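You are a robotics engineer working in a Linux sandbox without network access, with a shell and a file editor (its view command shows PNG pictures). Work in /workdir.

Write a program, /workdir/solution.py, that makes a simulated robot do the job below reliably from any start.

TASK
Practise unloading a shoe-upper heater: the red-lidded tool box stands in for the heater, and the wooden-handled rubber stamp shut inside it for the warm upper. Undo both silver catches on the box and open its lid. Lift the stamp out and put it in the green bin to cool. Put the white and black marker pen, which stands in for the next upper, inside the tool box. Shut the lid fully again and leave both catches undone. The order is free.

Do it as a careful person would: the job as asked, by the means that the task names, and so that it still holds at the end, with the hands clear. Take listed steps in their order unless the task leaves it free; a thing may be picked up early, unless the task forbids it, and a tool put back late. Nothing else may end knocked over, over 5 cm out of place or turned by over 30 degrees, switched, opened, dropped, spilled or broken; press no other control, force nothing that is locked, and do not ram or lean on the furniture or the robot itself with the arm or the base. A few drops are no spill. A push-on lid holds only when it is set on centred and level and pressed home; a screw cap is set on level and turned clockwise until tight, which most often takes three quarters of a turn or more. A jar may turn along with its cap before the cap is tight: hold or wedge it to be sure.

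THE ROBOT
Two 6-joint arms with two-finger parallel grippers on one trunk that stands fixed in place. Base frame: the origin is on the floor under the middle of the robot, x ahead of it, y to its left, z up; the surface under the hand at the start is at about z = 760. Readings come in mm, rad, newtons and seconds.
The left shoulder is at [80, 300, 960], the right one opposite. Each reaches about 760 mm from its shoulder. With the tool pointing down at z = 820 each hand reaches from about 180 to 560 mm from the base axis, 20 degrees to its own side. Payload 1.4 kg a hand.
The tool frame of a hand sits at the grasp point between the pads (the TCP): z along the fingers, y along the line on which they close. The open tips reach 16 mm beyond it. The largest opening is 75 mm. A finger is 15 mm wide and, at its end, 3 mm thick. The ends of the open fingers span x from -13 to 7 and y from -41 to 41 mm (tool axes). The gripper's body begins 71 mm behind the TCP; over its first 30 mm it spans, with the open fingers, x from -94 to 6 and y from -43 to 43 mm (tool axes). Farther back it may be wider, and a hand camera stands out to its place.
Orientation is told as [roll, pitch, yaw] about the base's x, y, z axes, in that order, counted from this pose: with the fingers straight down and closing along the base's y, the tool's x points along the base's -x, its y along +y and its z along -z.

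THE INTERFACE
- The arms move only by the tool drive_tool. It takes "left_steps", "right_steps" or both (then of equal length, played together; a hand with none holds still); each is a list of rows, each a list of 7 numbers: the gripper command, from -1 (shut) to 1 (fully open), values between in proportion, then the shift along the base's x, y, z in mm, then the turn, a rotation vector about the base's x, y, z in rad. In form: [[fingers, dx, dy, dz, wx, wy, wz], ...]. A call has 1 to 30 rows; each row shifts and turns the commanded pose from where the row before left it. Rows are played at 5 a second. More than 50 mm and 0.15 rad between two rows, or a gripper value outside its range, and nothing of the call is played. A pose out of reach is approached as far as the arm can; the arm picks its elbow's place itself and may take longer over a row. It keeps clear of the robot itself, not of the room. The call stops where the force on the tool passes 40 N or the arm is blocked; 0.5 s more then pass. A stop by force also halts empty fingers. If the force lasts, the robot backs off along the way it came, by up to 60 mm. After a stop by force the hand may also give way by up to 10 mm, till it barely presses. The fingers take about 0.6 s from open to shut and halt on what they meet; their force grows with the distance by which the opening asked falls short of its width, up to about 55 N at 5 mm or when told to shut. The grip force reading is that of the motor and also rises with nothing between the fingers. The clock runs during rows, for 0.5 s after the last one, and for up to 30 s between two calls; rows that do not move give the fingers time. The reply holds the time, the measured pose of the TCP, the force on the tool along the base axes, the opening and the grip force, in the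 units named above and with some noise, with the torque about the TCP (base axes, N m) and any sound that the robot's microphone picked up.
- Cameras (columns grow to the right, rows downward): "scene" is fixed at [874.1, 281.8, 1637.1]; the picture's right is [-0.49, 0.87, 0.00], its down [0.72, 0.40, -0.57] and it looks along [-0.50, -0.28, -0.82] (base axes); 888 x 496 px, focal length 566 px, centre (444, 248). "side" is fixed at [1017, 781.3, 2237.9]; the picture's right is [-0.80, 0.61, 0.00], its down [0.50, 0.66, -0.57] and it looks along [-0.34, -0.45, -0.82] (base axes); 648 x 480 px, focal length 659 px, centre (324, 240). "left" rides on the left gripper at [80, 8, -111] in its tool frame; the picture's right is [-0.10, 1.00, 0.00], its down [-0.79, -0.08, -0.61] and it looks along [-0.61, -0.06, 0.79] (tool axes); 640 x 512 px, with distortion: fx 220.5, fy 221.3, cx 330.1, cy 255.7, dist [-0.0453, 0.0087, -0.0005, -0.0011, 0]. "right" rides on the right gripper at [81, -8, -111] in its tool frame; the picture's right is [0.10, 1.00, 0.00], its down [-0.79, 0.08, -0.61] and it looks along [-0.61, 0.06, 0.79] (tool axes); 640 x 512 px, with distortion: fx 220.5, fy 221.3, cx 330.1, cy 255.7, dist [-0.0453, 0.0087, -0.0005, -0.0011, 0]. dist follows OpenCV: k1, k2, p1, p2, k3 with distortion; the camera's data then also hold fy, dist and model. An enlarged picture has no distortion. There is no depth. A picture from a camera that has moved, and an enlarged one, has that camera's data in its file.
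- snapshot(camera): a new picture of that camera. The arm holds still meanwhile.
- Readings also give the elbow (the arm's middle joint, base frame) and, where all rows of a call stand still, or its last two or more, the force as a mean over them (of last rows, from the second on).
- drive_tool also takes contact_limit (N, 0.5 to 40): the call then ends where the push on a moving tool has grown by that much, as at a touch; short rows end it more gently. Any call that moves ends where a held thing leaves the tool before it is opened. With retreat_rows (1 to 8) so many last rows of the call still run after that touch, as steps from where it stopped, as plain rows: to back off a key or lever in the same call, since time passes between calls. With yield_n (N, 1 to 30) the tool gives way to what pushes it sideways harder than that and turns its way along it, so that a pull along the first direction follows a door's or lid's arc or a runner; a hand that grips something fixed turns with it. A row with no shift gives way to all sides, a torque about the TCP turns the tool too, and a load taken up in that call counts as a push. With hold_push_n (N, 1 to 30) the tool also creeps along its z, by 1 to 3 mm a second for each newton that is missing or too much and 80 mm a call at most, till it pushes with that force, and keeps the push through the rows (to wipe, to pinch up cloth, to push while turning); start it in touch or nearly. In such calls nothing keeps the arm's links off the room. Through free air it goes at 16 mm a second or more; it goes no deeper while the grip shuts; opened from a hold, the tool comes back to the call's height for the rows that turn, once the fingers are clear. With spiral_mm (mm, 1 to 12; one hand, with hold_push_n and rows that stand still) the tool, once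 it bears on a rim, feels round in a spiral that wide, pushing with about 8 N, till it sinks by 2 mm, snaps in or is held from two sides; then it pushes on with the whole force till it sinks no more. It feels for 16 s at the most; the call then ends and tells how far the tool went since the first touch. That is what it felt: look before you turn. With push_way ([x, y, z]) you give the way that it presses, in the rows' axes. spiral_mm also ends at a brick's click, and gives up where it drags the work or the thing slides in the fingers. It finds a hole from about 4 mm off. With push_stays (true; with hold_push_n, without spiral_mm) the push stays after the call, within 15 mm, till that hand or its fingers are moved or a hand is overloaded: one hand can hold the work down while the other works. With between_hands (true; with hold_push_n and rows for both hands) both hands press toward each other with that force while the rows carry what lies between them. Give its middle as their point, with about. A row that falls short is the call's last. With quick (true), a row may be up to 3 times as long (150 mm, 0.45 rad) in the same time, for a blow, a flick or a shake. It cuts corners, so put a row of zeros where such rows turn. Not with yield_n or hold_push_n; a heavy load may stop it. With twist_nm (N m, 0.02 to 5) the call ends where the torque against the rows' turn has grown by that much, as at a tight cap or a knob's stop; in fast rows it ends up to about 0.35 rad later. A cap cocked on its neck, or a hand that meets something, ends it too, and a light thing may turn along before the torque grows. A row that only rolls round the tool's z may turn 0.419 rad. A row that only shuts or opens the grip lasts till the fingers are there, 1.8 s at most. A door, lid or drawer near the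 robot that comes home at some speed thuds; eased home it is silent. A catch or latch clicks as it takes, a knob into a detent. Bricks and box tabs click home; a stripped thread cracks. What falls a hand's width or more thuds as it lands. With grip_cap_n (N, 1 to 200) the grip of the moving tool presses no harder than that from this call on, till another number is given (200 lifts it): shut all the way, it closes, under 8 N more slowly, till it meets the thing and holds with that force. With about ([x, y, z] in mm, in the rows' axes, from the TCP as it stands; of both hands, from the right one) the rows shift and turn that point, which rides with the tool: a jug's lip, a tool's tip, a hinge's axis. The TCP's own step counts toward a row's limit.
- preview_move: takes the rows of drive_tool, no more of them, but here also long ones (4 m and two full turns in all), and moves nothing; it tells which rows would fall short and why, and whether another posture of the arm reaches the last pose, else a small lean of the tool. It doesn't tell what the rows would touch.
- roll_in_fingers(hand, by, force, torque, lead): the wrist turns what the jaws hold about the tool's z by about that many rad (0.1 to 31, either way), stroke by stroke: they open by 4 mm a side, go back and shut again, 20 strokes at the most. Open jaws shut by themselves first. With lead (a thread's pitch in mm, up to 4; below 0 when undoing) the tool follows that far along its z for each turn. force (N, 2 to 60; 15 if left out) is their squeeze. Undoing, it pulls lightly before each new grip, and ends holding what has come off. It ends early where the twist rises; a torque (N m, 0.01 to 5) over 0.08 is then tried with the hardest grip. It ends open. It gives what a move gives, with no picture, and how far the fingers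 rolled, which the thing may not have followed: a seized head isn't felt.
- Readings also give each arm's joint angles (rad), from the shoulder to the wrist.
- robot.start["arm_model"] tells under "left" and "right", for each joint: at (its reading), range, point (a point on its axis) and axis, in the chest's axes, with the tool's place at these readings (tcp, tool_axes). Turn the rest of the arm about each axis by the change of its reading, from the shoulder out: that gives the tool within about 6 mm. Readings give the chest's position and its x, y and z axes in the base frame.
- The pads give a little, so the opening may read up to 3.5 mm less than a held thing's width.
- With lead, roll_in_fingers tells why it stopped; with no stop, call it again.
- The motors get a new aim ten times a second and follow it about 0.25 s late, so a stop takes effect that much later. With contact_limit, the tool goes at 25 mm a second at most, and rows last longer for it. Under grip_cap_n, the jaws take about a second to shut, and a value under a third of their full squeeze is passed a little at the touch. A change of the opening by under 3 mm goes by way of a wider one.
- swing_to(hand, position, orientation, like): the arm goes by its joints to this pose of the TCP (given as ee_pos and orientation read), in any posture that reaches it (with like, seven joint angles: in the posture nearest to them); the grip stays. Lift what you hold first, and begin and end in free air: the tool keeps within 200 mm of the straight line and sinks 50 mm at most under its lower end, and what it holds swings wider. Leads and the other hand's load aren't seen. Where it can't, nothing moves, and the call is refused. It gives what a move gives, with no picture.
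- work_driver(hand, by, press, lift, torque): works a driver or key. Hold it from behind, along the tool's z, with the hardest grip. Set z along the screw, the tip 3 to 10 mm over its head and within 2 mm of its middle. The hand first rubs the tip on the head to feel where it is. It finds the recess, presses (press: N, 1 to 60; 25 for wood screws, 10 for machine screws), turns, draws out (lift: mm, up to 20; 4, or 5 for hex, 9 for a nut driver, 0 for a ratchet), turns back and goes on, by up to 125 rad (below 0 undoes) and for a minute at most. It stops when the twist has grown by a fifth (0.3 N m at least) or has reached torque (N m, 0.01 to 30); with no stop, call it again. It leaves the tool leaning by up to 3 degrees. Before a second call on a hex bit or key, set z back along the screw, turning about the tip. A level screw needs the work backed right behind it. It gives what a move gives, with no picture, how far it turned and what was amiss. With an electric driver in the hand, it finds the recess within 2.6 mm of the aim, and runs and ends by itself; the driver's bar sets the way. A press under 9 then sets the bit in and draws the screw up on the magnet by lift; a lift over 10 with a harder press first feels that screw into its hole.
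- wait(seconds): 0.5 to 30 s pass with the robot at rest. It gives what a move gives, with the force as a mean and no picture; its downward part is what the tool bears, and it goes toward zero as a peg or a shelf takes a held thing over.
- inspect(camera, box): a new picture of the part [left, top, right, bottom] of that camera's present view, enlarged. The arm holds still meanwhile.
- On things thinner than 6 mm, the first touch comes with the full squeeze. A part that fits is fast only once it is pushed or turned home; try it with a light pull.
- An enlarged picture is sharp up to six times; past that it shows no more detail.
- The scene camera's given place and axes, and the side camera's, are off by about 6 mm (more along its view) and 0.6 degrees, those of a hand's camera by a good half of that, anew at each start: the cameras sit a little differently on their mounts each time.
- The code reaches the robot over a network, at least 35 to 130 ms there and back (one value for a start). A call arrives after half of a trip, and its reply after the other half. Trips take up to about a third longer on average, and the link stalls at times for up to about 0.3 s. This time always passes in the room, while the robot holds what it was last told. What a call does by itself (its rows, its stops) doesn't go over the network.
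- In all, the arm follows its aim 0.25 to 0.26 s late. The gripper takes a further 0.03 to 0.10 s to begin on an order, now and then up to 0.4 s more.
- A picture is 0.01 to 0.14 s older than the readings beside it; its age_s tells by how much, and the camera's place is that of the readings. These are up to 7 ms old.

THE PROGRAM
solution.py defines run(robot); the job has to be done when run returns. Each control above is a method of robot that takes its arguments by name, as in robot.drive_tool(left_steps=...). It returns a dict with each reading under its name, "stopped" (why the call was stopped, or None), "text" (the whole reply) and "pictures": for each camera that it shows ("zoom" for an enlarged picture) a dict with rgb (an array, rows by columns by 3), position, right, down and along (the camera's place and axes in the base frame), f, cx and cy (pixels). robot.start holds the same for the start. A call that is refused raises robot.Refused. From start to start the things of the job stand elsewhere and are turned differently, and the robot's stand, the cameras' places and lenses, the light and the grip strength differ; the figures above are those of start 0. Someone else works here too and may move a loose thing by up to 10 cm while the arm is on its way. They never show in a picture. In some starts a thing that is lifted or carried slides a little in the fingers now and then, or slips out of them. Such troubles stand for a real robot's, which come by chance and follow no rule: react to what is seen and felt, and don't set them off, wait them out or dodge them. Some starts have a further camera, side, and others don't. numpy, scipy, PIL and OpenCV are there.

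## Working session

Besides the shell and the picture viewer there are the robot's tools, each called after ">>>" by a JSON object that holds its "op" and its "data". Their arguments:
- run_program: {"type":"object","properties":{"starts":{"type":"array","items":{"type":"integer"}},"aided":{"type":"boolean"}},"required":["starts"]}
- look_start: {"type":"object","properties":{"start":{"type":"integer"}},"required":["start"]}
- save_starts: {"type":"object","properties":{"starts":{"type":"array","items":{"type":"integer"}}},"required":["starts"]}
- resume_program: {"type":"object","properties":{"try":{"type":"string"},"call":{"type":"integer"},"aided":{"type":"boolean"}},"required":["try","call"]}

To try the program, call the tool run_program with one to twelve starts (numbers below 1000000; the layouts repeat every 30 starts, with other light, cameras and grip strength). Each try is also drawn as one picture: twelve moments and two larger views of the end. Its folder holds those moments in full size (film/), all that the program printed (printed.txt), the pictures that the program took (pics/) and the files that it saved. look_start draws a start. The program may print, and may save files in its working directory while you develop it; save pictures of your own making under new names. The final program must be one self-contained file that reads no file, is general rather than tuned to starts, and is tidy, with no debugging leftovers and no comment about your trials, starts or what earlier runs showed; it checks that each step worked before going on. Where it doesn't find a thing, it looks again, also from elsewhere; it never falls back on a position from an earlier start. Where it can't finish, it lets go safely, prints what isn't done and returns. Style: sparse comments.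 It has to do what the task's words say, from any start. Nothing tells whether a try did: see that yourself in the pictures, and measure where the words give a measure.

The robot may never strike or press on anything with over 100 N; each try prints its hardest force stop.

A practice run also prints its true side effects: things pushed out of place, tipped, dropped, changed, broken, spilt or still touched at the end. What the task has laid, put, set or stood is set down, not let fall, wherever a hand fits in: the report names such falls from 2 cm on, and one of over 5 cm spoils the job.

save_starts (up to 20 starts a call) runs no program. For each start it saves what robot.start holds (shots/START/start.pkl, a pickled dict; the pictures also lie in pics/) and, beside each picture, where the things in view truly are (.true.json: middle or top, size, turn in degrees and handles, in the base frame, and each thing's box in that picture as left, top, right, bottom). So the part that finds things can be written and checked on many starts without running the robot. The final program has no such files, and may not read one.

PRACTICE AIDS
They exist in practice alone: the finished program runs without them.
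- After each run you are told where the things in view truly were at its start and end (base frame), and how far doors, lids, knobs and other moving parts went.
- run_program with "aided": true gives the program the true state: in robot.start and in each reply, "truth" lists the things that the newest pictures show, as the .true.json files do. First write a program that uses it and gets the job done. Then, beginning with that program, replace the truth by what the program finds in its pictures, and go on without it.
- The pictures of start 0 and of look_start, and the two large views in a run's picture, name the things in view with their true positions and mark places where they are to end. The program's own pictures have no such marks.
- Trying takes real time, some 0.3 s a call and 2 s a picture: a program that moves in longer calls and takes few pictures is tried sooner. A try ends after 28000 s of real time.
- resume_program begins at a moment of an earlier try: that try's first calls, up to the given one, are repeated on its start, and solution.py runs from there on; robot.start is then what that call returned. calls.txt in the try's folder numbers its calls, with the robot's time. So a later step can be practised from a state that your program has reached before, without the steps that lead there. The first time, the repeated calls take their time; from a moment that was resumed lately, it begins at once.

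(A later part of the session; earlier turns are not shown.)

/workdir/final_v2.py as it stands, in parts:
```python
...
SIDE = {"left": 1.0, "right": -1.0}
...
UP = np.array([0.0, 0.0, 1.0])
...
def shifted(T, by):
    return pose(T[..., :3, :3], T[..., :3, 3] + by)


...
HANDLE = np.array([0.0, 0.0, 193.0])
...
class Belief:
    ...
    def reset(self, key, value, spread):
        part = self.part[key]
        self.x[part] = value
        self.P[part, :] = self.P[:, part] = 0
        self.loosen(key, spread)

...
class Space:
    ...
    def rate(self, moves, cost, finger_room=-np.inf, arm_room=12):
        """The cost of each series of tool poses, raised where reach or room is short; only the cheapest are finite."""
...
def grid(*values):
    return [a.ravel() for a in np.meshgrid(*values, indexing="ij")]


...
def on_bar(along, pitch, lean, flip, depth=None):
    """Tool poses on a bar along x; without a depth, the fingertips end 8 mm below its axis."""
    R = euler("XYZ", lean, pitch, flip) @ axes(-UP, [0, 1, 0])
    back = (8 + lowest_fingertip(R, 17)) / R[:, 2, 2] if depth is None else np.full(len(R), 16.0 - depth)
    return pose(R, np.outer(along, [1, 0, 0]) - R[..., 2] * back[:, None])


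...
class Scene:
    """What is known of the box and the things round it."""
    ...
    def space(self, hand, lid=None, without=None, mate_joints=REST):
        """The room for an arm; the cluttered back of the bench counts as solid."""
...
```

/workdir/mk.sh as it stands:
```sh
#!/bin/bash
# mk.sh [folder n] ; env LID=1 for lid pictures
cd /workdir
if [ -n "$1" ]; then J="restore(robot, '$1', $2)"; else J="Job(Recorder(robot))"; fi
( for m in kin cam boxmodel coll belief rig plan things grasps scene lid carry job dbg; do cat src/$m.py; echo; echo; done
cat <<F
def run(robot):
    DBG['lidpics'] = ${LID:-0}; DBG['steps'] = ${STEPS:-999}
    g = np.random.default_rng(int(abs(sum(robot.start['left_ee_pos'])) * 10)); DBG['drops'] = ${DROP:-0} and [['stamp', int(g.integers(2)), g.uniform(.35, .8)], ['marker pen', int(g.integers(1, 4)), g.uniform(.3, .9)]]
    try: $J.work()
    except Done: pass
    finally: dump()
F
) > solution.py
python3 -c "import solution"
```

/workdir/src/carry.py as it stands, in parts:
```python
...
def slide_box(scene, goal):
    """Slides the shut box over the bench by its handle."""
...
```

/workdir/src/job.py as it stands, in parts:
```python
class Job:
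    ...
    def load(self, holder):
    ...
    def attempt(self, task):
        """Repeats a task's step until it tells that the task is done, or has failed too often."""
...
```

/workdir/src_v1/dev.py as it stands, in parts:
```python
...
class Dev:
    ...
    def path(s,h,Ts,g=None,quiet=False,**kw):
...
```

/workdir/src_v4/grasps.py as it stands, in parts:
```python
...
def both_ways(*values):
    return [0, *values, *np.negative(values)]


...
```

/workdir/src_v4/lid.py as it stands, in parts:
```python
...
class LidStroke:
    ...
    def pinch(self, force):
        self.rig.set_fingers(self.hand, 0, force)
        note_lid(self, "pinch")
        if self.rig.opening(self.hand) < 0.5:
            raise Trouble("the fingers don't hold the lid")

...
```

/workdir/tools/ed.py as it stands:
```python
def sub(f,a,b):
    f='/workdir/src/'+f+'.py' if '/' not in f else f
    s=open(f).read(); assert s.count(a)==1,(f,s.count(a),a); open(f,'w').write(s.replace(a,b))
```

View /workdir/v/a.png

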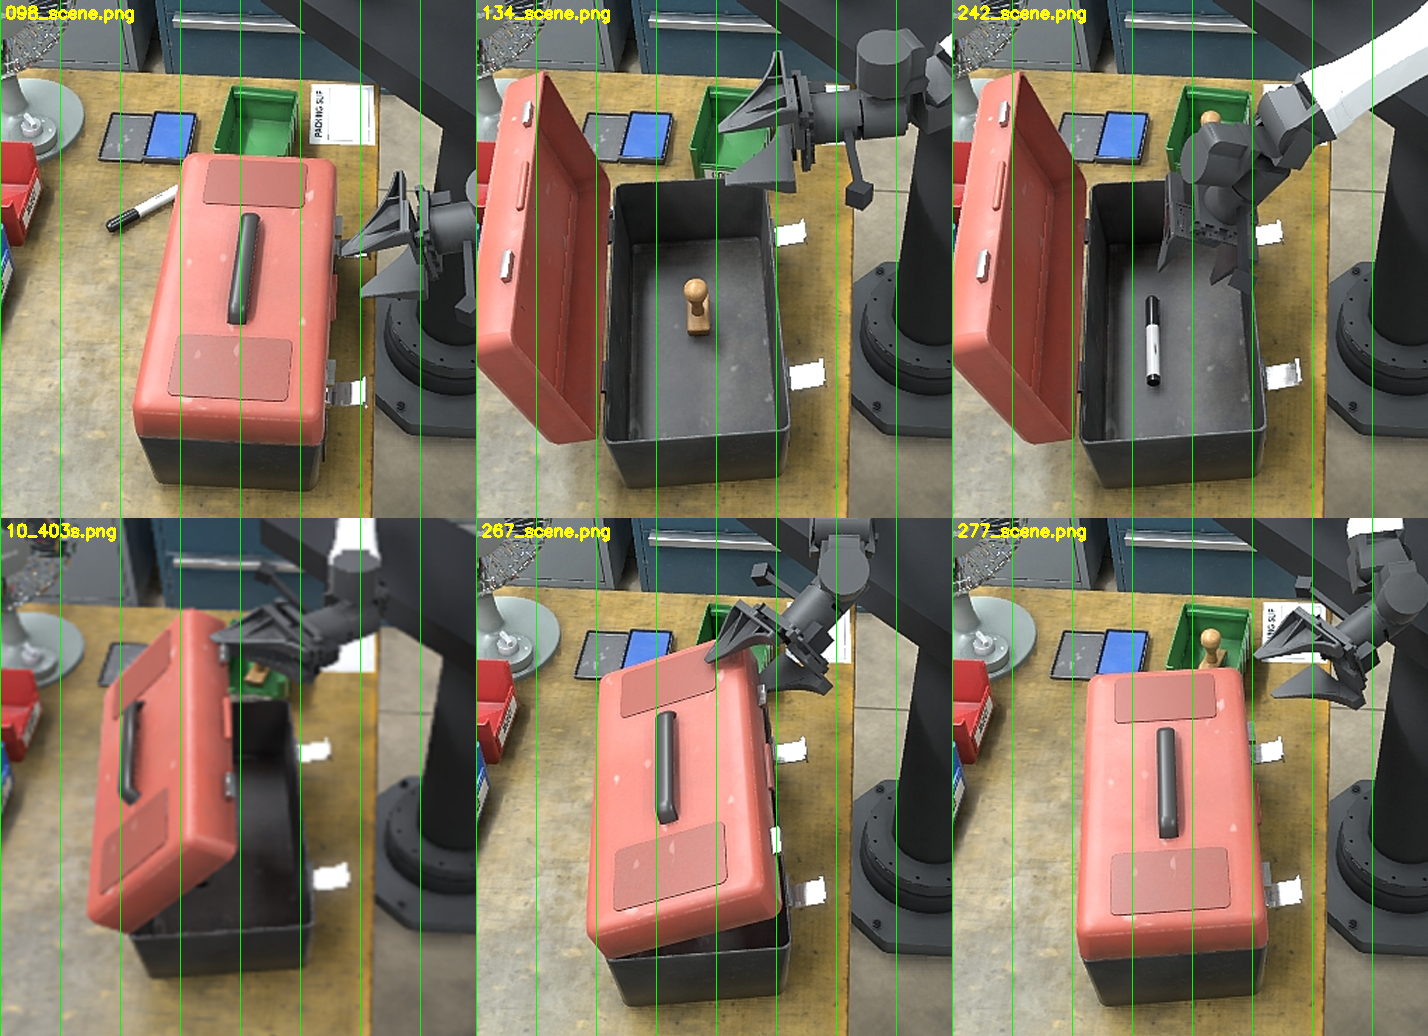

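```bash
cd /workdir && LID=1 ./mk.sh && cat nn
```

```text
#!/bin/bash
# nn RUN[.START] [from] [to]
r=${1%%.*}; s='*'; [[ $1 == *.* ]] && s=${1##*.}
d=$(ls -d /workdir/runs/$(printf %03d $r)_start$s); grep -Ev "fit n=|settle [0-3]|match 0\.[0-3]|cheapest" $d/notes.txt | awk -v a=${2:-0} -v b=${3:-9999} '$1>=a && $1<=b' | sed -E 's/ +/ /g; s/\[ /[/g; s/ \]/]/g; s/\.([] ,])/\1/g; s/np\.int64//' | sed -E 's/np.(int|float)64//g' | sed -E "/@/s/box \[[^]]*\] -[0-9.]* true/true/" | cut -c1-170
```

>>> {"op": "run_program", "data": {"starts": [2030,2036], "aided": true}}

```text
start 2030: the program ran to its end; ended at 445 s after 286 calls; force stops 0; side effects: none; picture: runs/051_start2030/film.png
truly, at the start (base frame, mm): left tool box catch middle [645.0, 291.0, 880.0], turned to 0.1 degrees (shut 0.0, open 80.0); right tool box catch middle [487.0, 133.0, 880.0], turned to 0.1 degrees (shut 0.0, open 80.0); tool box lid middle [646.0, 132.0, 927.0], turned to -0.0 degrees (shut 0.0, open 105.0); counting bin middle [394.0, -161.0, 795.0], turned 131.0 degrees; marker pen middle [600.0, -172.0, 769.0], turned -2.0 degrees; tool box middle [645.0, 133.0, 821.0], turned -135.0 degrees; ink pad middle [509.0, -297.0, 768.0], turned -135.0 degrees; paper packing slip middle [231.0, -139.0, 760.0], its own corners [[243.0, -49.0, 761.0], [142.0, -158.0, 760.0], [219.0, -229.0, 760.0], [320.0, -121.0, 761.0]], 100% lying open; battery fan speed dial middle [653.0, -398.0, 807.0], turned to 0.0 degrees (shut 0.0, open 120.0); battery fan middle [647.0, -468.0, 959.0], turned 175.0 degrees; battery fan vanes middle [650.0, -427.0, 1025.0], turned to 0.0 degrees (shut 0.0, open 180.0); reject bin middle [803.0, -343.0, 805.0], turned -135.0 degrees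; rusty small nut middle [799.0, -368.0, 769.0], turned -90.0 degrees
truly, at the end (base frame, mm): left tool box catch middle [627.0, 278.0, 854.0], turned to 80.0 degrees (shut 0.0, open 80.0); right tool box catch middle [490.0, 101.0, 854.0], turned to 80.0 degrees (shut 0.0, open 80.0); tool box lid middle [658.0, 113.0, 927.0], turned to -0.0 degrees (shut 0.0, open 105.0); rubber stamp middle [396.0, -159.0, 803.0], turned -159.0 degrees; counting bin middle [393.0, -160.0, 795.0], turned 131.0 degrees; tool box middle [657.0, 113.0, 821.0], turned -128.0 degrees; battery fan vanes middle [650.0, -427.0, 1025.0], turned to 0.0 degrees (shut 0.0, open 180.0); ink pad middle [509.0, -297.0, 768.0], turned -135.0 degrees; battery fan middle [647.0, -468.0, 959.0], turned 175.0 degrees; paper packing slip middle [231.0, -139.0, 760.0], its own corners [[243.0, -49.0, 761.0], [142.0, -158.0, 760.0], [219.0, -229.0, 760.0], [320.0, -121.0, 761.0]], 100% lying open; battery fan speed dial middle [653.0, -398.0, 807.0], turned to 0.0 degrees (shut 0.0, open 120.0)
truly, parts that move: left tool box catch turns from 0 (shut) to 80 (open) degrees: 0.1 at the start, -0 to 80 on the way, 80 at the end; right tool box catch turns from 0 (shut) to 80 (open) degrees: 0.1 at the start, 0 to 80 on the way, 80 at the end; tool box lid turns from 0 (shut) to 105 (open) degrees: -0 at the start, -0 to 105 on the way, -0 at the end; battery fan speed dial turns from 0 (shut) to 120 (open) degrees: 0 at the start, 0 to 0 on the way, 0 at the end; battery fan vanes turns from 0 (shut) to 180 (open) degrees: 0 at the start, 0 to 0 on the way, 0 at the end

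start 2036: the program ran to its end; ended at 431 s after 283 calls; force stops 0; side effects: none; picture: runs/051_start2036/film.png
truly, at the start (base frame, mm): left tool box catch middle [610.0, 256.0, 880.0], turned to 0.1 degrees (shut 0.0, open 80.0); right tool box catch middle [451.0, 97.0, 880.0], turned to 0.1 degrees (shut 0.0, open 80.0); tool box lid middle [610.0, 97.0, 927.0], turned to -0.0 degrees (shut 0.0, open 105.0); rubber stamp middle [576.0, 60.0, 803.0], turned -135.0 degrees; counting bin middle [313.0, -70.0, 795.0], turned 133.0 degrees; marker pen middle [422.0, -125.0, 769.0], turned 21.0 degrees; tool box middle [610.0, 97.0, 821.0], turned -135.0 degrees; ink pad middle [474.0, -332.0, 768.0], turned -135.0 degrees; paper packing slip middle [196.0, -175.0, 760.0], its own corners [[208.0, -85.0, 761.0], [107.0, -193.0, 760.0], [184.0, -265.0, 760.0], [285.0, -156.0, 761.0]], 100% lying open; battery fan speed dial middle [617.0, -433.0, 807.0], turned to 0.0 degrees (shut 0.0, open 120.0); battery fan middle [611.0, -503.0, 959.0], turned 175.0 degrees; battery fan vanes middle [615.0, -462.0, 1025.0], turned to 0.0 degrees (shut 0.0, open 180.0); reject bin middle [767.0, -378.0, 805.0], turned -135.0 degrees; rusty small nut middle [764.0, -403.0, 769.0], turned -90.0 degrees; small washer middle [814.0, -238.0, 765.0], turned -106.0 degrees; small washer middle [823.0, -267.0, 765.0], turned -113.0 degrees
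truly, at the end (base frame, mm): left tool box catch middle [595.0, 269.0, 854.0], turned to 80.0 degrees (shut 0.0, open 80.0); right tool box catch middle [434.0, 113.0, 854.0], turned to 80.0 degrees (shut 0.0, open 80.0); tool box lid middle [602.0, 101.0, 927.0], turned to -0.0 degrees (shut 0.0, open 105.0); rubber stamp middle [315.0, -68.0, 803.0], turned -168.0 degrees; counting bin middle [313.0, -70.0, 795.0], turned 133.0 degrees; tool box middle [602.0, 101.0, 821.0], turned -136.0 degrees; battery fan vanes middle [615.0, -462.0, 1025.0], turned to 0.0 degrees (shut 0.0, open 180.0); ink pad middle [474.0, -332.0, 768.0], turned -135.0 degrees; battery fan middle [611.0, -503.0, 959.0], turned 175.0 degrees; paper packing slip middle [196.0, -175.0, 760.0], its own corners [[208.0, -85.0, 761.0], [107.0, -193.0, 760.0], [184.0, -265.0, 760.0], [285.0, -156.0, 761.0]], 100% lying open; battery fan speed dial middle [617.0, -433.0, 807.0], turned to 0.0 degrees (shut 0.0, open 120.0)
truly, parts that move: left tool box catch turns from 0 (shut) to 80 (open) degrees: 0.1 at the start, 0 to 80 on the way, 80 at the end; right tool box catch turns from 0 (shut) to 80 (open) degrees: 0.1 at the start, 0 to 80 on the way, 80 at the end; tool box lid turns from 0 (shut) to 105 (open) degrees: -0 at the start, -0 to 105 on the way, -0 at the end; battery fan speed dial turns from 0 (shut) to 120 (open) degrees: 0 at the start, 0 to 0 on the way, 0 at the end; battery fan vanes turns from 0 (shut) to 180 (open) degrees: 0 at the start, 0 to 0 on the way, 0 at the end
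```

```bash
cd /workdir && cp final_v2.py solution.py; for s in 2030 2036; do echo == $s; ./nn 51.$s | grep -E "@|stroke|heard|stopped|half|catch"; done
```

```text
== 2030
31 catch 112.0 2.78 box [646.5 128.8] -134.9 true [647 131] -135.0 [0.1, 0.1, -0.0] 2.72
50 catch 112.0 0.82 box [646.9 129.6] -134.9 true [647 131] -135.0 [0.1, 76.2, -0.0] 1.02
56 catch -112.0 2.88 box [646.6 129.8] -134.9 true [647 131] -135.0 [0.1, 76.2, -0.0] 2.79
73 catch -112.0 0.81 box [646.5 129.9] -134.9 true [647 131] -135.0 [80.0, 76.4, -0.0] 0.73
74 stroke left [0 -90 0 10 88]
88 @ ('lift', 4) tip [-0.3 -101.3 135.4] depth 0 a 3.1 lag [-11.9 -42.7] 74.9 true [648 130] -135.0 [80.0, 76.7, 2.8]
90 @ ('lift', 10) tip [0.4 -98 161.6] depth 0 a 10.5 lag [-3.6 -20.5] 74.8 true [648 130] -135.0 [80.0, 76.8, 10.1]
92 @ ('lift', 20) tip [1.9 -89.5 188.4] depth 1 a 18.1 lag [-2.1 -19.7] 74.8 true [648 130] -135.0 [80.0, 76.9, 17.6]
94 @ ('carry', 32, 14) tip [-0.2 -55.8 229.8] depth 16 a 30.7 lag [-1.5 -29.3] 74.8 true [648 130] -135.0 [80.0, 77.0, 30.2]
96 @ ('carry', 44, (20)) tip [-0.2 -23.3 268.2] depth 20 a 43.9 lag [-2.1 -16] 57.8 true [647 130] -135.0 [80.0, 77.5, 43.3]
98 @ ('carry', 54, (22)) tip [-0.3 6.3 291.2] depth 26 a 52.7 lag [-0.1 -19.4] 40.3 true [645 132] -135.0 [80.0, 77.8, 51.2]
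100 @ ('carry', 62, (28)) tip [-1.1 36.5 308.8] depth 36 a 59.6 lag [0.1 -15.8] 23.9 true [643 133] -135.0 [80.0, 77.9, 57.2]
102 @ pinch tip [-0.3 37.2 311.5] depth 30 a 61.7 lag [1.5 -16.9] 16.1 true [640 135] -135.0 [80.0, 78.3, 58.5]
104 @ ('swing', 72, (36.0)) tip [-1 75.7 330.6] depth 3 a 80.8 lag [-3.2 1.4] 7.4 true [637 137] -135.0 [80.0, 78.7, 71.1]
106 @ ('swing', 80, (36.0)) tip [-1.8 103.3 331.4] depth 29 a 81.3 lag [-4 3.3] 8.1 true [638.7 134.6] -134.0 [80.0, 78.9, 77.8]
108 @ ('swing', 90.5, (31.8)) tip [-5.9 134.8 330.8] depth 6 a 96.3 lag [-4.5 -0.1] 8.3 true [646.2 126.9] -132.0 [80.0, 79.5, 83.7]
110 @ ('swing', 101, (28.0)) tip [-15.1 165 329.2] depth 47 a 93.5 lag [-6.2 -2.6] 8.6 true [659.5 112.3] -128.0 [80.0, 79.7, 86.7]
216 stroke right [155 90 30 30 80]
225 @ pinch tip [142.1 181.5 317.2] depth 0 a 111.4 lag [-3.7 -1.1] 7.7 true [658.5 112.3] -128.0 [80.0, 80.0, 104.9]
227 @ ('swing', 100, 23) tip [138.9 151.7 326.7] depth 46 a 91.8 lag [-1.3 -7.1] 5.1 true [661.5 112.3] -128.0 [80.0, 80.0, 95.7]
229 @ ('swing', 94, 23) tip [138.7 132.3 329.6] depth 43 a 87.1 lag [-0.2 -4.9] 4.8 true [661.5 112.3] -128.0 [80.0, 80.0, 90.4]
231 @ ('swing', 86, 23) tip [139.6 106.1 331] depth 29 a 83.2 lag [0.8 -3.6] 3.9 true [661.5 112.3] -128.0 [80.0, 80.0, 82.9]
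233 @ pinch tip [139.7 105.9 330.7] depth 34 a 81.9 lag [0.6 -3.7] 4.4 true [661.5 112.3] -128.0 [80.0, 80.0, 82.7]
235 @ ('swing', 75, 23) tip [139.5 71.5 326.1] depth 34 a 72.3 lag [2.6 5.6] 4.3 true [661.5 112.3] -128.0 [80.0, 80.0, 73.4]
237 @ ('swing', 64, 23) tip [140.1 38.2 313.7] depth 33 a 62.6 lag [4.1 6.1] 7.0 true [661.5 112.3] -128.0 [80.0, 80.0, 63.6]
239 @ ('swing', 56, 23) tip [140.3 12.8 299.9] depth 27 a 56.1 lag [2.3 -0.3] 11.1 true [661.5 112.3] -128.0 [80.0, 80.0, 56.1]
241 @ ('swing', 50, 23) tip [140.6 -3.7 288.2] depth 24 a 51.3 lag [2.3 -0.5] 14.0 true [661.5 112.3] -128.0 [80.0, 80.0, 51.0]
244 @ loose tip [141 -1.1 259.6] depth 64 a 38.8 lag [0.9 -14.4] 75.1 true [660.5 112.3] -128.0 [80.0, 80.0, 37.7]
246 @ ('carry', 30, (64)) tip [130.3 -18 215.8] depth 64 a 30.7 lag [-0.1 -14.2] 75.1 true [660.5 112.3] -128.0 [80.0, 80.0, 29.1]
248 @ ('carry', 22, (64)) tip [125.6 -40.3 174.3] depth 63 a 22.7 lag [-3.6 -14.3] 75.1 true [660.5 112.3] -128.0 [80.0, 80.0, 20.6]
250 @ ('carry', 20, 24) tip [142.6 -68.8 179.7] depth 29 a 19.7 lag [-0.8 -23.2] 75.1 true [660.5 112.3] -128.0 [80.0, 80.0, 18.4]
253 half 19.354810621950712 box [657.8 111.4] -127.6 true [660.5 112.3] -128.0 [80.0, 80.0, 18.4]
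255 @ ('carry', 14, 12) tip [147.1 -86.7 165.4] depth 13 a 13.2 lag [-1.9 -25.8] 75.1 true [659.5 112.3] -128.0 [80.0, 80.0, 12.7]
257 @ ('carry', 6, 8) tip [149 -93.3 148.7] depth 9 a 7.7 lag [-0.3 -8.9] 75.1 true [659.5 112.3] -128.0 [80.0, 80.0, 7.4]
259 @ ('carry', 1.2, 5) tip [149.8 -96.6 131.8] depth 6 a 2.6 lag [0.3 -9.8] 75.1 true [659.5 112.3] -128.0 [80.0, 80.0, 2.4]
261 @ ('carry', 1.2, -7) tip [157.9 -107.6 130.1] depth 0 a 1.6 lag [-0.8 -16.8] 75.1 true [659.5 112.3] -128.0 [80.0, 80.0, -0.0]
263 @ down tip [157.9 -108.5 113.5] depth 0 a -2.8 lag [-1.9 8.5] 75.1 true [659.5 112.3] -128.0 [80.0, 80.0, -0.0]
275 catch 112.0 0.88 box [657.5 111] -127.6 true [659.5 112.3] -128.0 [80.0, 80.0, -0.0] 0.84
280 catch -112.0 0.83 box [657.5 111.2] -127.6 true [659.5 112.3] -128.0 [80.0, 80.0, -0.0] 0.77
== 2036
31 catch 112.0 1.01 box [616.2 95.2] -134.8 true [612 96] -135.0 [0.1, 0.1, -0.0] 6.63
49 catch 112.0 0.49 box [616.3 95] -134.8 true [612 95] -135.0 [0.1, 79.4, -0.0] 1.62
55 catch -112.0 1.04 box [616.2 95.5] -134.9 true [612 95] -135.0 [0.1, 79.4, -0.0] 7.75
75 catch -112.0 0.58 box [616.7 96.2] -135.0 true [612 95] -135.0 [80.0, 79.7, -0.0] 1.13
76 stroke left [0 -90 0 0 88]
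89 @ ('lift', 4) tip [-0.9 -101.5 137.8] depth 0 a 3.8 lag [-14.2 -40.6] 75.0 true [613 94] -135.0 [80.0, 80.0, 3.9]
91 @ ('lift', 10) tip [-0.5 -98.2 161.5] depth 0 a 10.4 lag [-4.6 -22.9] 75.0 true [613 94] -135.0 [80.0, 80.0, 10.3]
93 @ ('lift', 20) tip [0.7 -90.5 188.3] depth 0 a 18.1 lag [-2.5 -22.2] 75.0 true [613 94] -135.0 [80.0, 80.0, 18.0]
95 @ ('carry', 32, 14) tip [-0.4 -57.3 232.5] depth 14 a 31.4 lag [-3.6 -28.1] 75.0 true [613 94] -135.0 [80.0, 80.0, 31.3]
97 @ ('carry', 44, (20)) tip [-0.8 -24.3 269.5] depth 18 a 44.3 lag [-3.4 -15.8] 57.9 true [612 95] -135.0 [80.0, 80.0, 43.9]
99 @ ('carry', 54, (20)) tip [-0.7 2.6 291.9] depth 22 a 52.9 lag [-2.2 -19.3] 40.1 true [611 96] -135.0 [80.0, 80.0, 52.2]
101 @ ('carry', 62, (24)) tip [-0.4 30.5 308.7] depth 28 a 60.2 lag [-2 -15.3] 24.2 true [610 96] -135.0 [80.0, 80.0, 58.3]
103 @ pinch tip [-1 31.6 310.3] depth 25 a 61.5 lag [-0.1 -18.7] 14.1 true [609 97] -135.0 [80.0, 80.0, 58.5]
105 @ ('swing', 72, (28.0)) tip [0.1 68.6 327.5] depth 16 a 75.2 lag [-2.2 1.5] 8.7 true [607 98] -135.0 [80.0, 80.0, 70.0]
107 @ ('swing', 80, (28.0)) tip [0.2 95.4 332.5] depth 6 a 85.5 lag [-3.7 5.1] 9.1 true [607 98] -135.0 [80.0, 80.0, 77.4]
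109 @ ('swing', 90.5, (28.0)) tip [0.5 133.7 330.1] depth 55 a 82.5 lag [-2.4 1.1] 11.9 true [607 98] -135.0 [80.0, 80.0, 87.8]
111 @ ('swing', 101, (28.0)) tip [-1.3 170.6 322.1] depth 0 a 108.1 lag [-2.1 -6.4] 16.4 true [607 98] -135.0 [80.0, 80.0, 98.3]
216 stroke left [155 -90 0 0 80]
223 @ pinch tip [154 186 316.3] depth 1 a 112.3 lag [-2 -1] 7.5 true [607 98] -135.0 [80.0, 80.0, 104.9]
225 @ ('swing', 100, 23) tip [150.1 161.6 324.9] depth 46 a 92.8 lag [-0.4 -8.9] 5.3 true [607 98] -135.0 [80.0, 80.0, 97.9]
227 @ ('swing', 94, 23) tip [152.7 142.9 328.1] depth 49 a 86.7 lag [1.9 -6.3] 5.1 true [607 98] -135.0 [80.0, 80.0, 92.5]
229 @ ('swing', 86, 23) tip [151.1 115.1 331.4] depth 35 a 82.8 lag [3.5 -3.2] 4.7 true [607 98] -135.0 [80.0, 80.0, 84.8]
231 @ pinch tip [150.2 114.7 332.7] depth 15 a 88.3 lag [3.2 -2] 4.5 true [607 98] -135.0 [80.0, 80.0, 84.7]
233 @ ('swing', 75, 23) tip [153.1 74.8 330.1] depth 0 a 81.4 lag [2.3 0.7] 5.0 true [607 98] -135.0 [80.0, 80.0, 73.6]
235 @ ('swing', 64, 23) tip [152.1 38.3 317.5] depth 16 a 66.3 lag [3.1 0.9] 9.0 true [607 98] -135.0 [80.0, 80.0, 63.2]
237 @ ('swing', 56, 23) tip [153.6 14.3 303] depth 19 a 57.9 lag [3.5 1.8] 13.6 true [606 98] -135.0 [80.0, 80.0, 56.1]
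239 @ ('swing', 50, 23) tip [154 -3.4 293.1] depth 14 a 53.7 lag [3 1.7] 17.0 true [603.4 100.3] -136.0 [80.0, 80.0, 52.5]
242 @ loose tip [153.6 -0.5 271] depth 47 a 42.6 lag [2 -17.6] 74.9 true [603.4 100.3] -136.0 [80.0, 80.0, 45.1]
244 @ ('carry', 30, (47)) tip [151.9 -26.1 227.6] depth 43 a 33.1 lag [-3.8 -22.6] 74.9 true [603.4 100.3] -136.0 [80.0, 80.0, 33.4]
246 @ ('carry', 22, (43)) tip [151.2 -47.7 187.1] depth 42 a 24.3 lag [-8.7 -14.6] 75.0 true [603.4 100.3] -136.0 [80.0, 80.0, 25.2]
248 @ ('carry', 20, 24) tip [154.2 -64 188.8] depth 27 a 22.5 lag [-3.6 -16.6] 75.0 true [603.4 100.3] -136.0 [80.0, 80.0, 23.6]
251 half 21.792194657236692 box [605.7 98.5] -135.5 true [603.4 100.3] -136.0 [80.0, 80.0, 23.5]
253 @ ('carry', 14, 12) tip [153.8 -82.1 173.3] depth 14 a 15.8 lag [-6.5 -22.2] 75.0 true [602.4 100.3] -136.0 [80.0, 80.0, 16.5]
255 @ ('carry', 6, 8) tip [155.2 -90.7 149.1] depth 10 a 8.0 lag [-7 -16.2] 75.0 true [602.4 100.3] -136.0 [80.0, 80.0, 8.8]
257 @ ('carry', 1.2, 5) tip [155.2 -92.9 133.5] depth 9 a 3.4 lag [-4.5 -17.4] 75.0 true [602.4 100.3] -136.0 [80.0, 80.0, 3.8]
259 @ ('carry', 1.2, -7) tip [156 -107.2 132.4] depth 0 a 2.3 lag [-4.5 -20.3] 75.0 true [602.4 100.3] -136.0 [80.0, 80.0, 1.8]
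260 heard thud
261 @ down tip [155.4 -111.3 110.7] depth 0 a -3.5 lag [2.3 5.3] 74.6 true [604.4 100.3] -136.0 [80.0, 80.0, -0.0]
272 catch 112.0 0.6 box [606.7 99.5] -135.4 true [604.4 100.3] -136.0 [80.0, 80.0, -0.0] 1.19
277 catch -112.0 0.62 box [606.6 99.7] -135.5 true [604.4 100.3] -136.0 [80.0, 80.0, -0.0] 1.2
```

```bash
cd /workdir && cat > tools/t19.py <<'E'
import glob, re, sys, pickle, numpy as np
rows=[]
for f in sorted(glob.glob('/workdir/runs/*/notes.txt')):
    r=int(f.split('/')[-2][:3])
    if r<int(sys.argv[1]): continue
    L=[re.sub(r'np\.(int|float)64','',l).replace('(',' ').replace(')',' ') for l in open(f)]
    try: calls=pickle.load(open(f.replace('notes.txt','log.pkl'),'rb'))['calls']
    except Exception: continue
    n0=int(L[0].split()[0])
    for i,l in enumerate(L):
        if "'swing', 72" in l:
            def box(l):
                m=re.search(r'box \[\s*(\S+)\s+(\S+?)\s*\] (\S+)',l); return m and np.array(m.groups(),float)
            b0=next((box(x) for x in L[i::-1] if box(x) is not None and '@' not in x),None)
            b1=next((box(x) for x in L[i:] if 'place_box' in x),None)
            if b0 is None or b1 is None: continue
            hand=next(x for x in L[i::-1] if 'stroke' in x).split()[2]
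            sw=[x for x in L[i-2:i+8] if "'swing'" in x or '@ pinch' in x][:5]
            ns=[int(x.split()[0])-n0 for x in sw]
            op=[calls[n][2][hand+'_opening'] for n in ns]; gf=[calls[n][2][hand+'_grasp_force'] for n in ns]
            a=np.radians(b0[2]); d=b1-b0
            rows.append((d[:2]@[-np.sin(a),np.cos(a)], f.split('/')[-2], hand[0], float(re.search(r"72,\s*([\d.]+)",l).group(1)), re.search(r"'swing',\s*([\d.]+)",sw[-1]).group(1), op, gf))
rows.sort(key=lambda r:-r[0])
print(len(rows))
for r in rows[:14]+rows[14::5]: print(f'{r[0]:5.0f}',*r[1:])
E
python3 tools/t19.py 33
```

```text
Traceback (most recent call last):
  File "/workdir/tools/t19.py", line 20, in <module>
    op=[calls[n][2][hand+'_opening'] for n in ns]; gf=[calls[n][2][hand+'_grasp_force'] for n in ns]
        ~~~~~~~~~~~^^^^^^^^^^^^^^^^^
KeyError: 'left_opening'
```

```bash
cd /workdir && sed -i "s/op=\[calls\[n\]/ns=[n-(calls[n][0]=='snapshot') for n in ns]; op=[calls[n]/" tools/t19.py && python3 tools/t19.py 33
```

```text
64
   21 051_start2030 l 36.0 101 [16.1, 7.4, 8.1, 8.3, 8.6] [9.6, 21.2, 24.6, 27.1, 30.3]
   17 046_start1068 l 35.0 101 [18.2, 8.1, 8.8, 9.8, 10.4] [7.6, 20.1, 23.4, 29.7, 32.4]
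    5 043_start63 l 39.0 101 [20.5, 7.8, 7.8, 7.8, 7.7] [7.9, 43.9, 44.2, 43.3, 43.1]
    5 039_start24 l 40.0 95 [19.6, 7.8, 7.7, 7.7, 7.7] [9.3, 40.4, 40.2, 40.0, 39.7]
    5 046_start1054 l 40.0 101 [19.2, 7.5, 7.2, 7.2, 7.3] [7.2, 42.2, 41.8, 41.3, 40.2]
    4 046_start1051 l 36.0 101 [19.2, 7.4, 7.3, 7.3, 7.9] [6.8, 38.0, 37.2, 37.4, 39.1]
    4 046_start1050 l 37.0 101 [17.2, 7.7, 7.8, 7.8, 7.8] [11.1, 30.1, 28.8, 28.3, 28.1]
    4 045_start1020 l 37.0 101 [19.5, 7.6, 7.6, 7.6, 7.6] [8.5, 38.5, 38.4, 38.0, 38.7]
    3 040_start24 l 39.0 95 [18.7, 7.9, 7.6, 7.5, 8.6] [9.8, 25.1, 25.1, 24.0, 29.0]
    1 047_start1067 l 26.0 101 [12.9, 9.0, 9.0, 11.6, 15.4] [8.5, 7.0, 7.2, 11.8, 12.4]
    1 047_start1074 l 27.0 88 [14.5, 9.2, 9.4, 9.5, 9.6] [10.3, 6.9, 5.9, 8.3, 7.8]
    1 043_start61 l 41.0 101 [19.3, 7.5, 7.5, 7.5, 8.1] [12.0, 34.6, 34.0, 33.8, 37.0]
    0 047_start1053 l 35.0 101 [17.4, 7.6, 8.0, 7.7, 7.6] [12.9, 19.2, 21.0, 19.1, 18.0]
    0 042_start54 l 34.0 88 [15.9, 8.8, 9.0, 8.9, 8.8] [6.6, 7.6, 7.7, 8.9, 8.0]
   -0 041_start24 l 32.0 88 [17.3, 8.3, 7.9, 7.9, 7.9] [9.1, 32.4, 30.3, 30.7, 30.7]
   -2 036_start25 l 26.0 101 [12.8, 9.4, 10.1, 10.9, 13.3] [8.5, 5.8, 7.9, 12.9, 12.6]
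   -3 047_start1057 l 34.0 95 [15.1, 8.3, 8.8, 10.8, 13.8] [8.8, 29.9, 32.9, 10.5, 11.1]
   -3 034_start16 l 26.0 101 [13.9, 9.1, 9.1, 9.7, 9.7] [5.8, 8.4, 8.4, 10.0, 9.6]
   -4 036_start0 l 27.0 101 [12.5, 9.5, 9.7, 10.1, 10.1] [10.1, 9.9, 12.9, 12.3, 12.2]
   -4 035_start57 l 28.0 101 [12.0, 9.4, 10.1, 10.1, 10.0] [12.6, 22.6, 25.9, 26.1, 25.8]
   -5 046_start1078 l 31.0 95 [17.2, 8.0, 8.0, 8.3, 9.1] [7.7, 29.8, 28.2, 31.6, 35.5]
   -5 046_start1063 l 30.0 101 [14.8, 8.8, 8.8, 9.4, 8.9] [12.6, 20.5, 21.7, 23.5, 21.9]
   -6 043_start62 l 42.0 101 [18.5, 7.8, 8.0, 7.3, 7.3] [9.1, 9.1, 37.4, 33.5, 33.6]
   -7 041_start6 l 34.0 101 [16.4, 8.0, 8.1, 8.5, 8.1] [11.0, 12.4, 12.6, 12.5, 11.2]
```

```bash
cd /workdir && python3 - <<'E'
import pickle, glob
for d in ['051_start2030','051_start2036','046_start1068','046_start1054','046_start1050','047_start1057','043_start62','046_start1078']:
    calls=pickle.load(open(f'runs/{d}/log.pkl','rb'))['calls']
    ns=[int(l.split()[0]) for l in open(f'runs/{d}/notes.txt') if '@ pinch' in l or "'swing'" in l]
    out=[]
    for n in ns:
        n-=calls[n][0]=='snapshot'
        name,kw,o=calls[n]; h='left' if 'left_steps' in kw else 'right'
        out.append((f"|cap{kw['grip_cap_n']} " if 'grip_cap_n' in kw else '')+f"{o[h+'_opening']}/{o[h+'_grasp_force']:.0f}"+('S' if calls[n-1][2].get('stopped') else ''))
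    print(d,' '.join(out))
E
grep -n -i "cap" notes.txt | head
```

```text
051_start2030 |cap9 16.1/10 7.4/21 8.1/25 8.3/27 8.6/30 |cap25 7.7/23 5.1/23 4.8/21 3.9/21 |cap10 4.4/13 4.3/14 7.0/14 11.1/14 14.0/14
051_start2036 |cap9 14.1/13 8.7/29 9.1/31 11.9/11 16.4/11 |cap25 7.5/42 5.3/24 5.1/23 4.7/27 |cap10 4.5/11 5.0/13 9.0/14 13.6/13 17.0/13
046_start1068 |cap9 18.2/8 8.1/20 8.8/23 9.8/30 10.4/32 |cap25 11.6/25 9.0/22 6.7/28 4.3/23 |cap10 4.4/12 4.3/10 7.2/14 11.7/15 15.1/14
046_start1054 |cap9 19.2/7 7.5/42 7.2/42 7.2/41 7.3/40 |cap25 16.6/21 14.7/26 13.0/24 11.7/22 |cap10 11.7/12 11.0/7 11.7/12 12.9/13 14.4/14
046_start1050 |cap9 17.2/11 7.7/30 7.8/29 7.8/28 7.8/28 |cap25 17.6/21 15.2/23 13.4/21 11.3/24 |cap10 11.5/12 10.9/7 11.4/11 12.5/12 16.4/13
047_start1057 |cap9 15.1/9 8.3/30 8.8/33 10.8/10 13.8/11 |cap25 11.7/21 9.2/23 6.4/26 4.8/21 |cap10 4.9/10 4.2/8 5.5/10 6.1/11 7.3/12
043_start62 |cap9 18.5/9 7.8/9 8.0/37 7.3/34 7.3/34 |cap25 11.1/21 11.0/24 11.0/23 11.1/24 |cap10 11.1/24 10.5/21 11.0/23 13.5/11 16.9/13
046_start1078 |cap9 17.2/8 8.0/30 8.0/28 8.3/32 9.1/36 |cap25 17.0/25 14.9/26 13.0/23 11.4/26 |cap10 11.3/12 11.0/9 11.8/13 13.1/12 14.0/12
```

```bash
cd /workdir/tools && cat t18.py | head -30; cat > t20.py <<'E'
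import sys, pickle, numpy as np
sys.path.insert(0,'/workdir')
from final_v2 import *
class R:
    start=pickle.load(open('/workdir/shots/20/start.pkl','rb')); Refused=Exception
sc=Scene(R)
for home,now in (((647,131,-135),(669,103,-127)),((647,131,-135),(682,96,-127)),((612,96,-135),(645,63,-130)),((612,25,-135),(645,-8,-130)),((614,100,-90),(660,100,-85)),((576,-10,-135),(610,-44,-135))):
    sc.belief.reset('box',[*home[:2],np.radians(home[2])],[1,1,.01]); sc.home=goal=sc.box
    sc.belief.reset('box',[*now[:2],np.radians(now[2])],[1,1,.01])
    along, pitch, lean, flip = grid([-40,-20, 0, 20,40], np.arange(-50, 51, 10), np.arange(-60, 61, 5), [0, 180])
    grasps = shifted(on_bar(along, pitch, lean, flip), HANDLE)
    moves = np.stack([box @ shifted(grasps, height * UP) for box in (sc.box, goal) for height in (0, 45)], 1)
    cost = np.abs(along) / 60 + (pitch / 40) ** 2 + (lean / 10) ** 2
    for hand in SIDE:
        c=sc.space(hand).rate(moves,cost); k=c.argmin()
        print(home,now,hand,round(c[k],1),along[k],pitch[k],lean[k],flip[k])
E
python3 t20.py
```

```text
from prod import *
for s in range(30):
    j=fakescene(s); B=j.box; j.where[INK_PAD]=B@pose(p=[400,205,8])
    c0,c1=[min(o[0].min() for o in grasp_options(j,PEN,l)) for l in (0,LID_OPEN)]
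    print(s,apply(inverse(B),j.where[PEN][:3,3])[:2].round(),f'{c0:.1f} {c1:.1f}','direct' if c1<min(c0+2,CRAMPED) else 'slide' if c0>CRAMPED else 'lay')
(647, 131, -135) (669, 103, -127) left 14.3 20 40 35 180
(647, 131, -135) (669, 103, -127) right inf -40 -50 -60 0
(647, 131, -135) (682, 96, -127) left 17.1 20 10 40 0
(647, 131, -135) (682, 96, -127) right inf -40 -50 -60 0
(612, 96, -135) (645, 63, -130) left 13.5 0 20 35 0
(612, 96, -135) (645, 63, -130) right 27.8 40 40 50 180
(612, 25, -135) (645, -8, -130) left 20.8 0 10 45 0
(612, 25, -135) (645, -8, -130) right 8.3 40 40 25 180
(614, 100, -90) (660, 100, -85) left 12.0 -40 -30 30 180
(614, 100, -90) (660, 100, -85) right 27.4 40 40 50 180
(576, -10, -135) (610, -44, -135) left 17.6 20 30 40 180
(576, -10, -135) (610, -44, -135) right 1.9 40 40 5 180
```

```bash
cd /workdir/tools && python3 - <<'E'
from ed import sub
sub('lid', """        self.pinch(9)
        for angle in (72, 80, (80 + widest) / 2, widest):
""", """        for angle in (72, 80, (80 + widest) / 2, widest):
            self.pinch(9)  # renewed, as a tighter pinch keeps the wall from turning and shoves the box
""")
sub('carry', "grid([-20, 0, 20], np.arange(-50, 51, 10), np.arange(-30, 31, 5), [0, 180])", "grid(both_ways(20, 40), np.arange(-50, 51, 10), np.arange(-45, 46, 5), [0, 180])")
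sub('job', """    def undo_catches(self):
        if self.scene.box_is_aside:
            slide_box(self.scene, self.scene.home)
""", """    def slide_home(self, holder):
        if self.scene.box_is_aside:
            slide_box(self.scene, self.scene.home)
        return True

    def undo_catches(self):
        self.attempt(self.slide_home)
""")
sub('job', """            self.attempt(self.stand_clear)
""", """            self.attempt(self.stand_clear)
            if self.scene.box_is_aside:
                to_do[self.slide_home] = "sliding the tool box back to its place"
""")
E
cd /workdir && LID=1 STEPS=4 ./mk.sh
```

```text
(no output)
```

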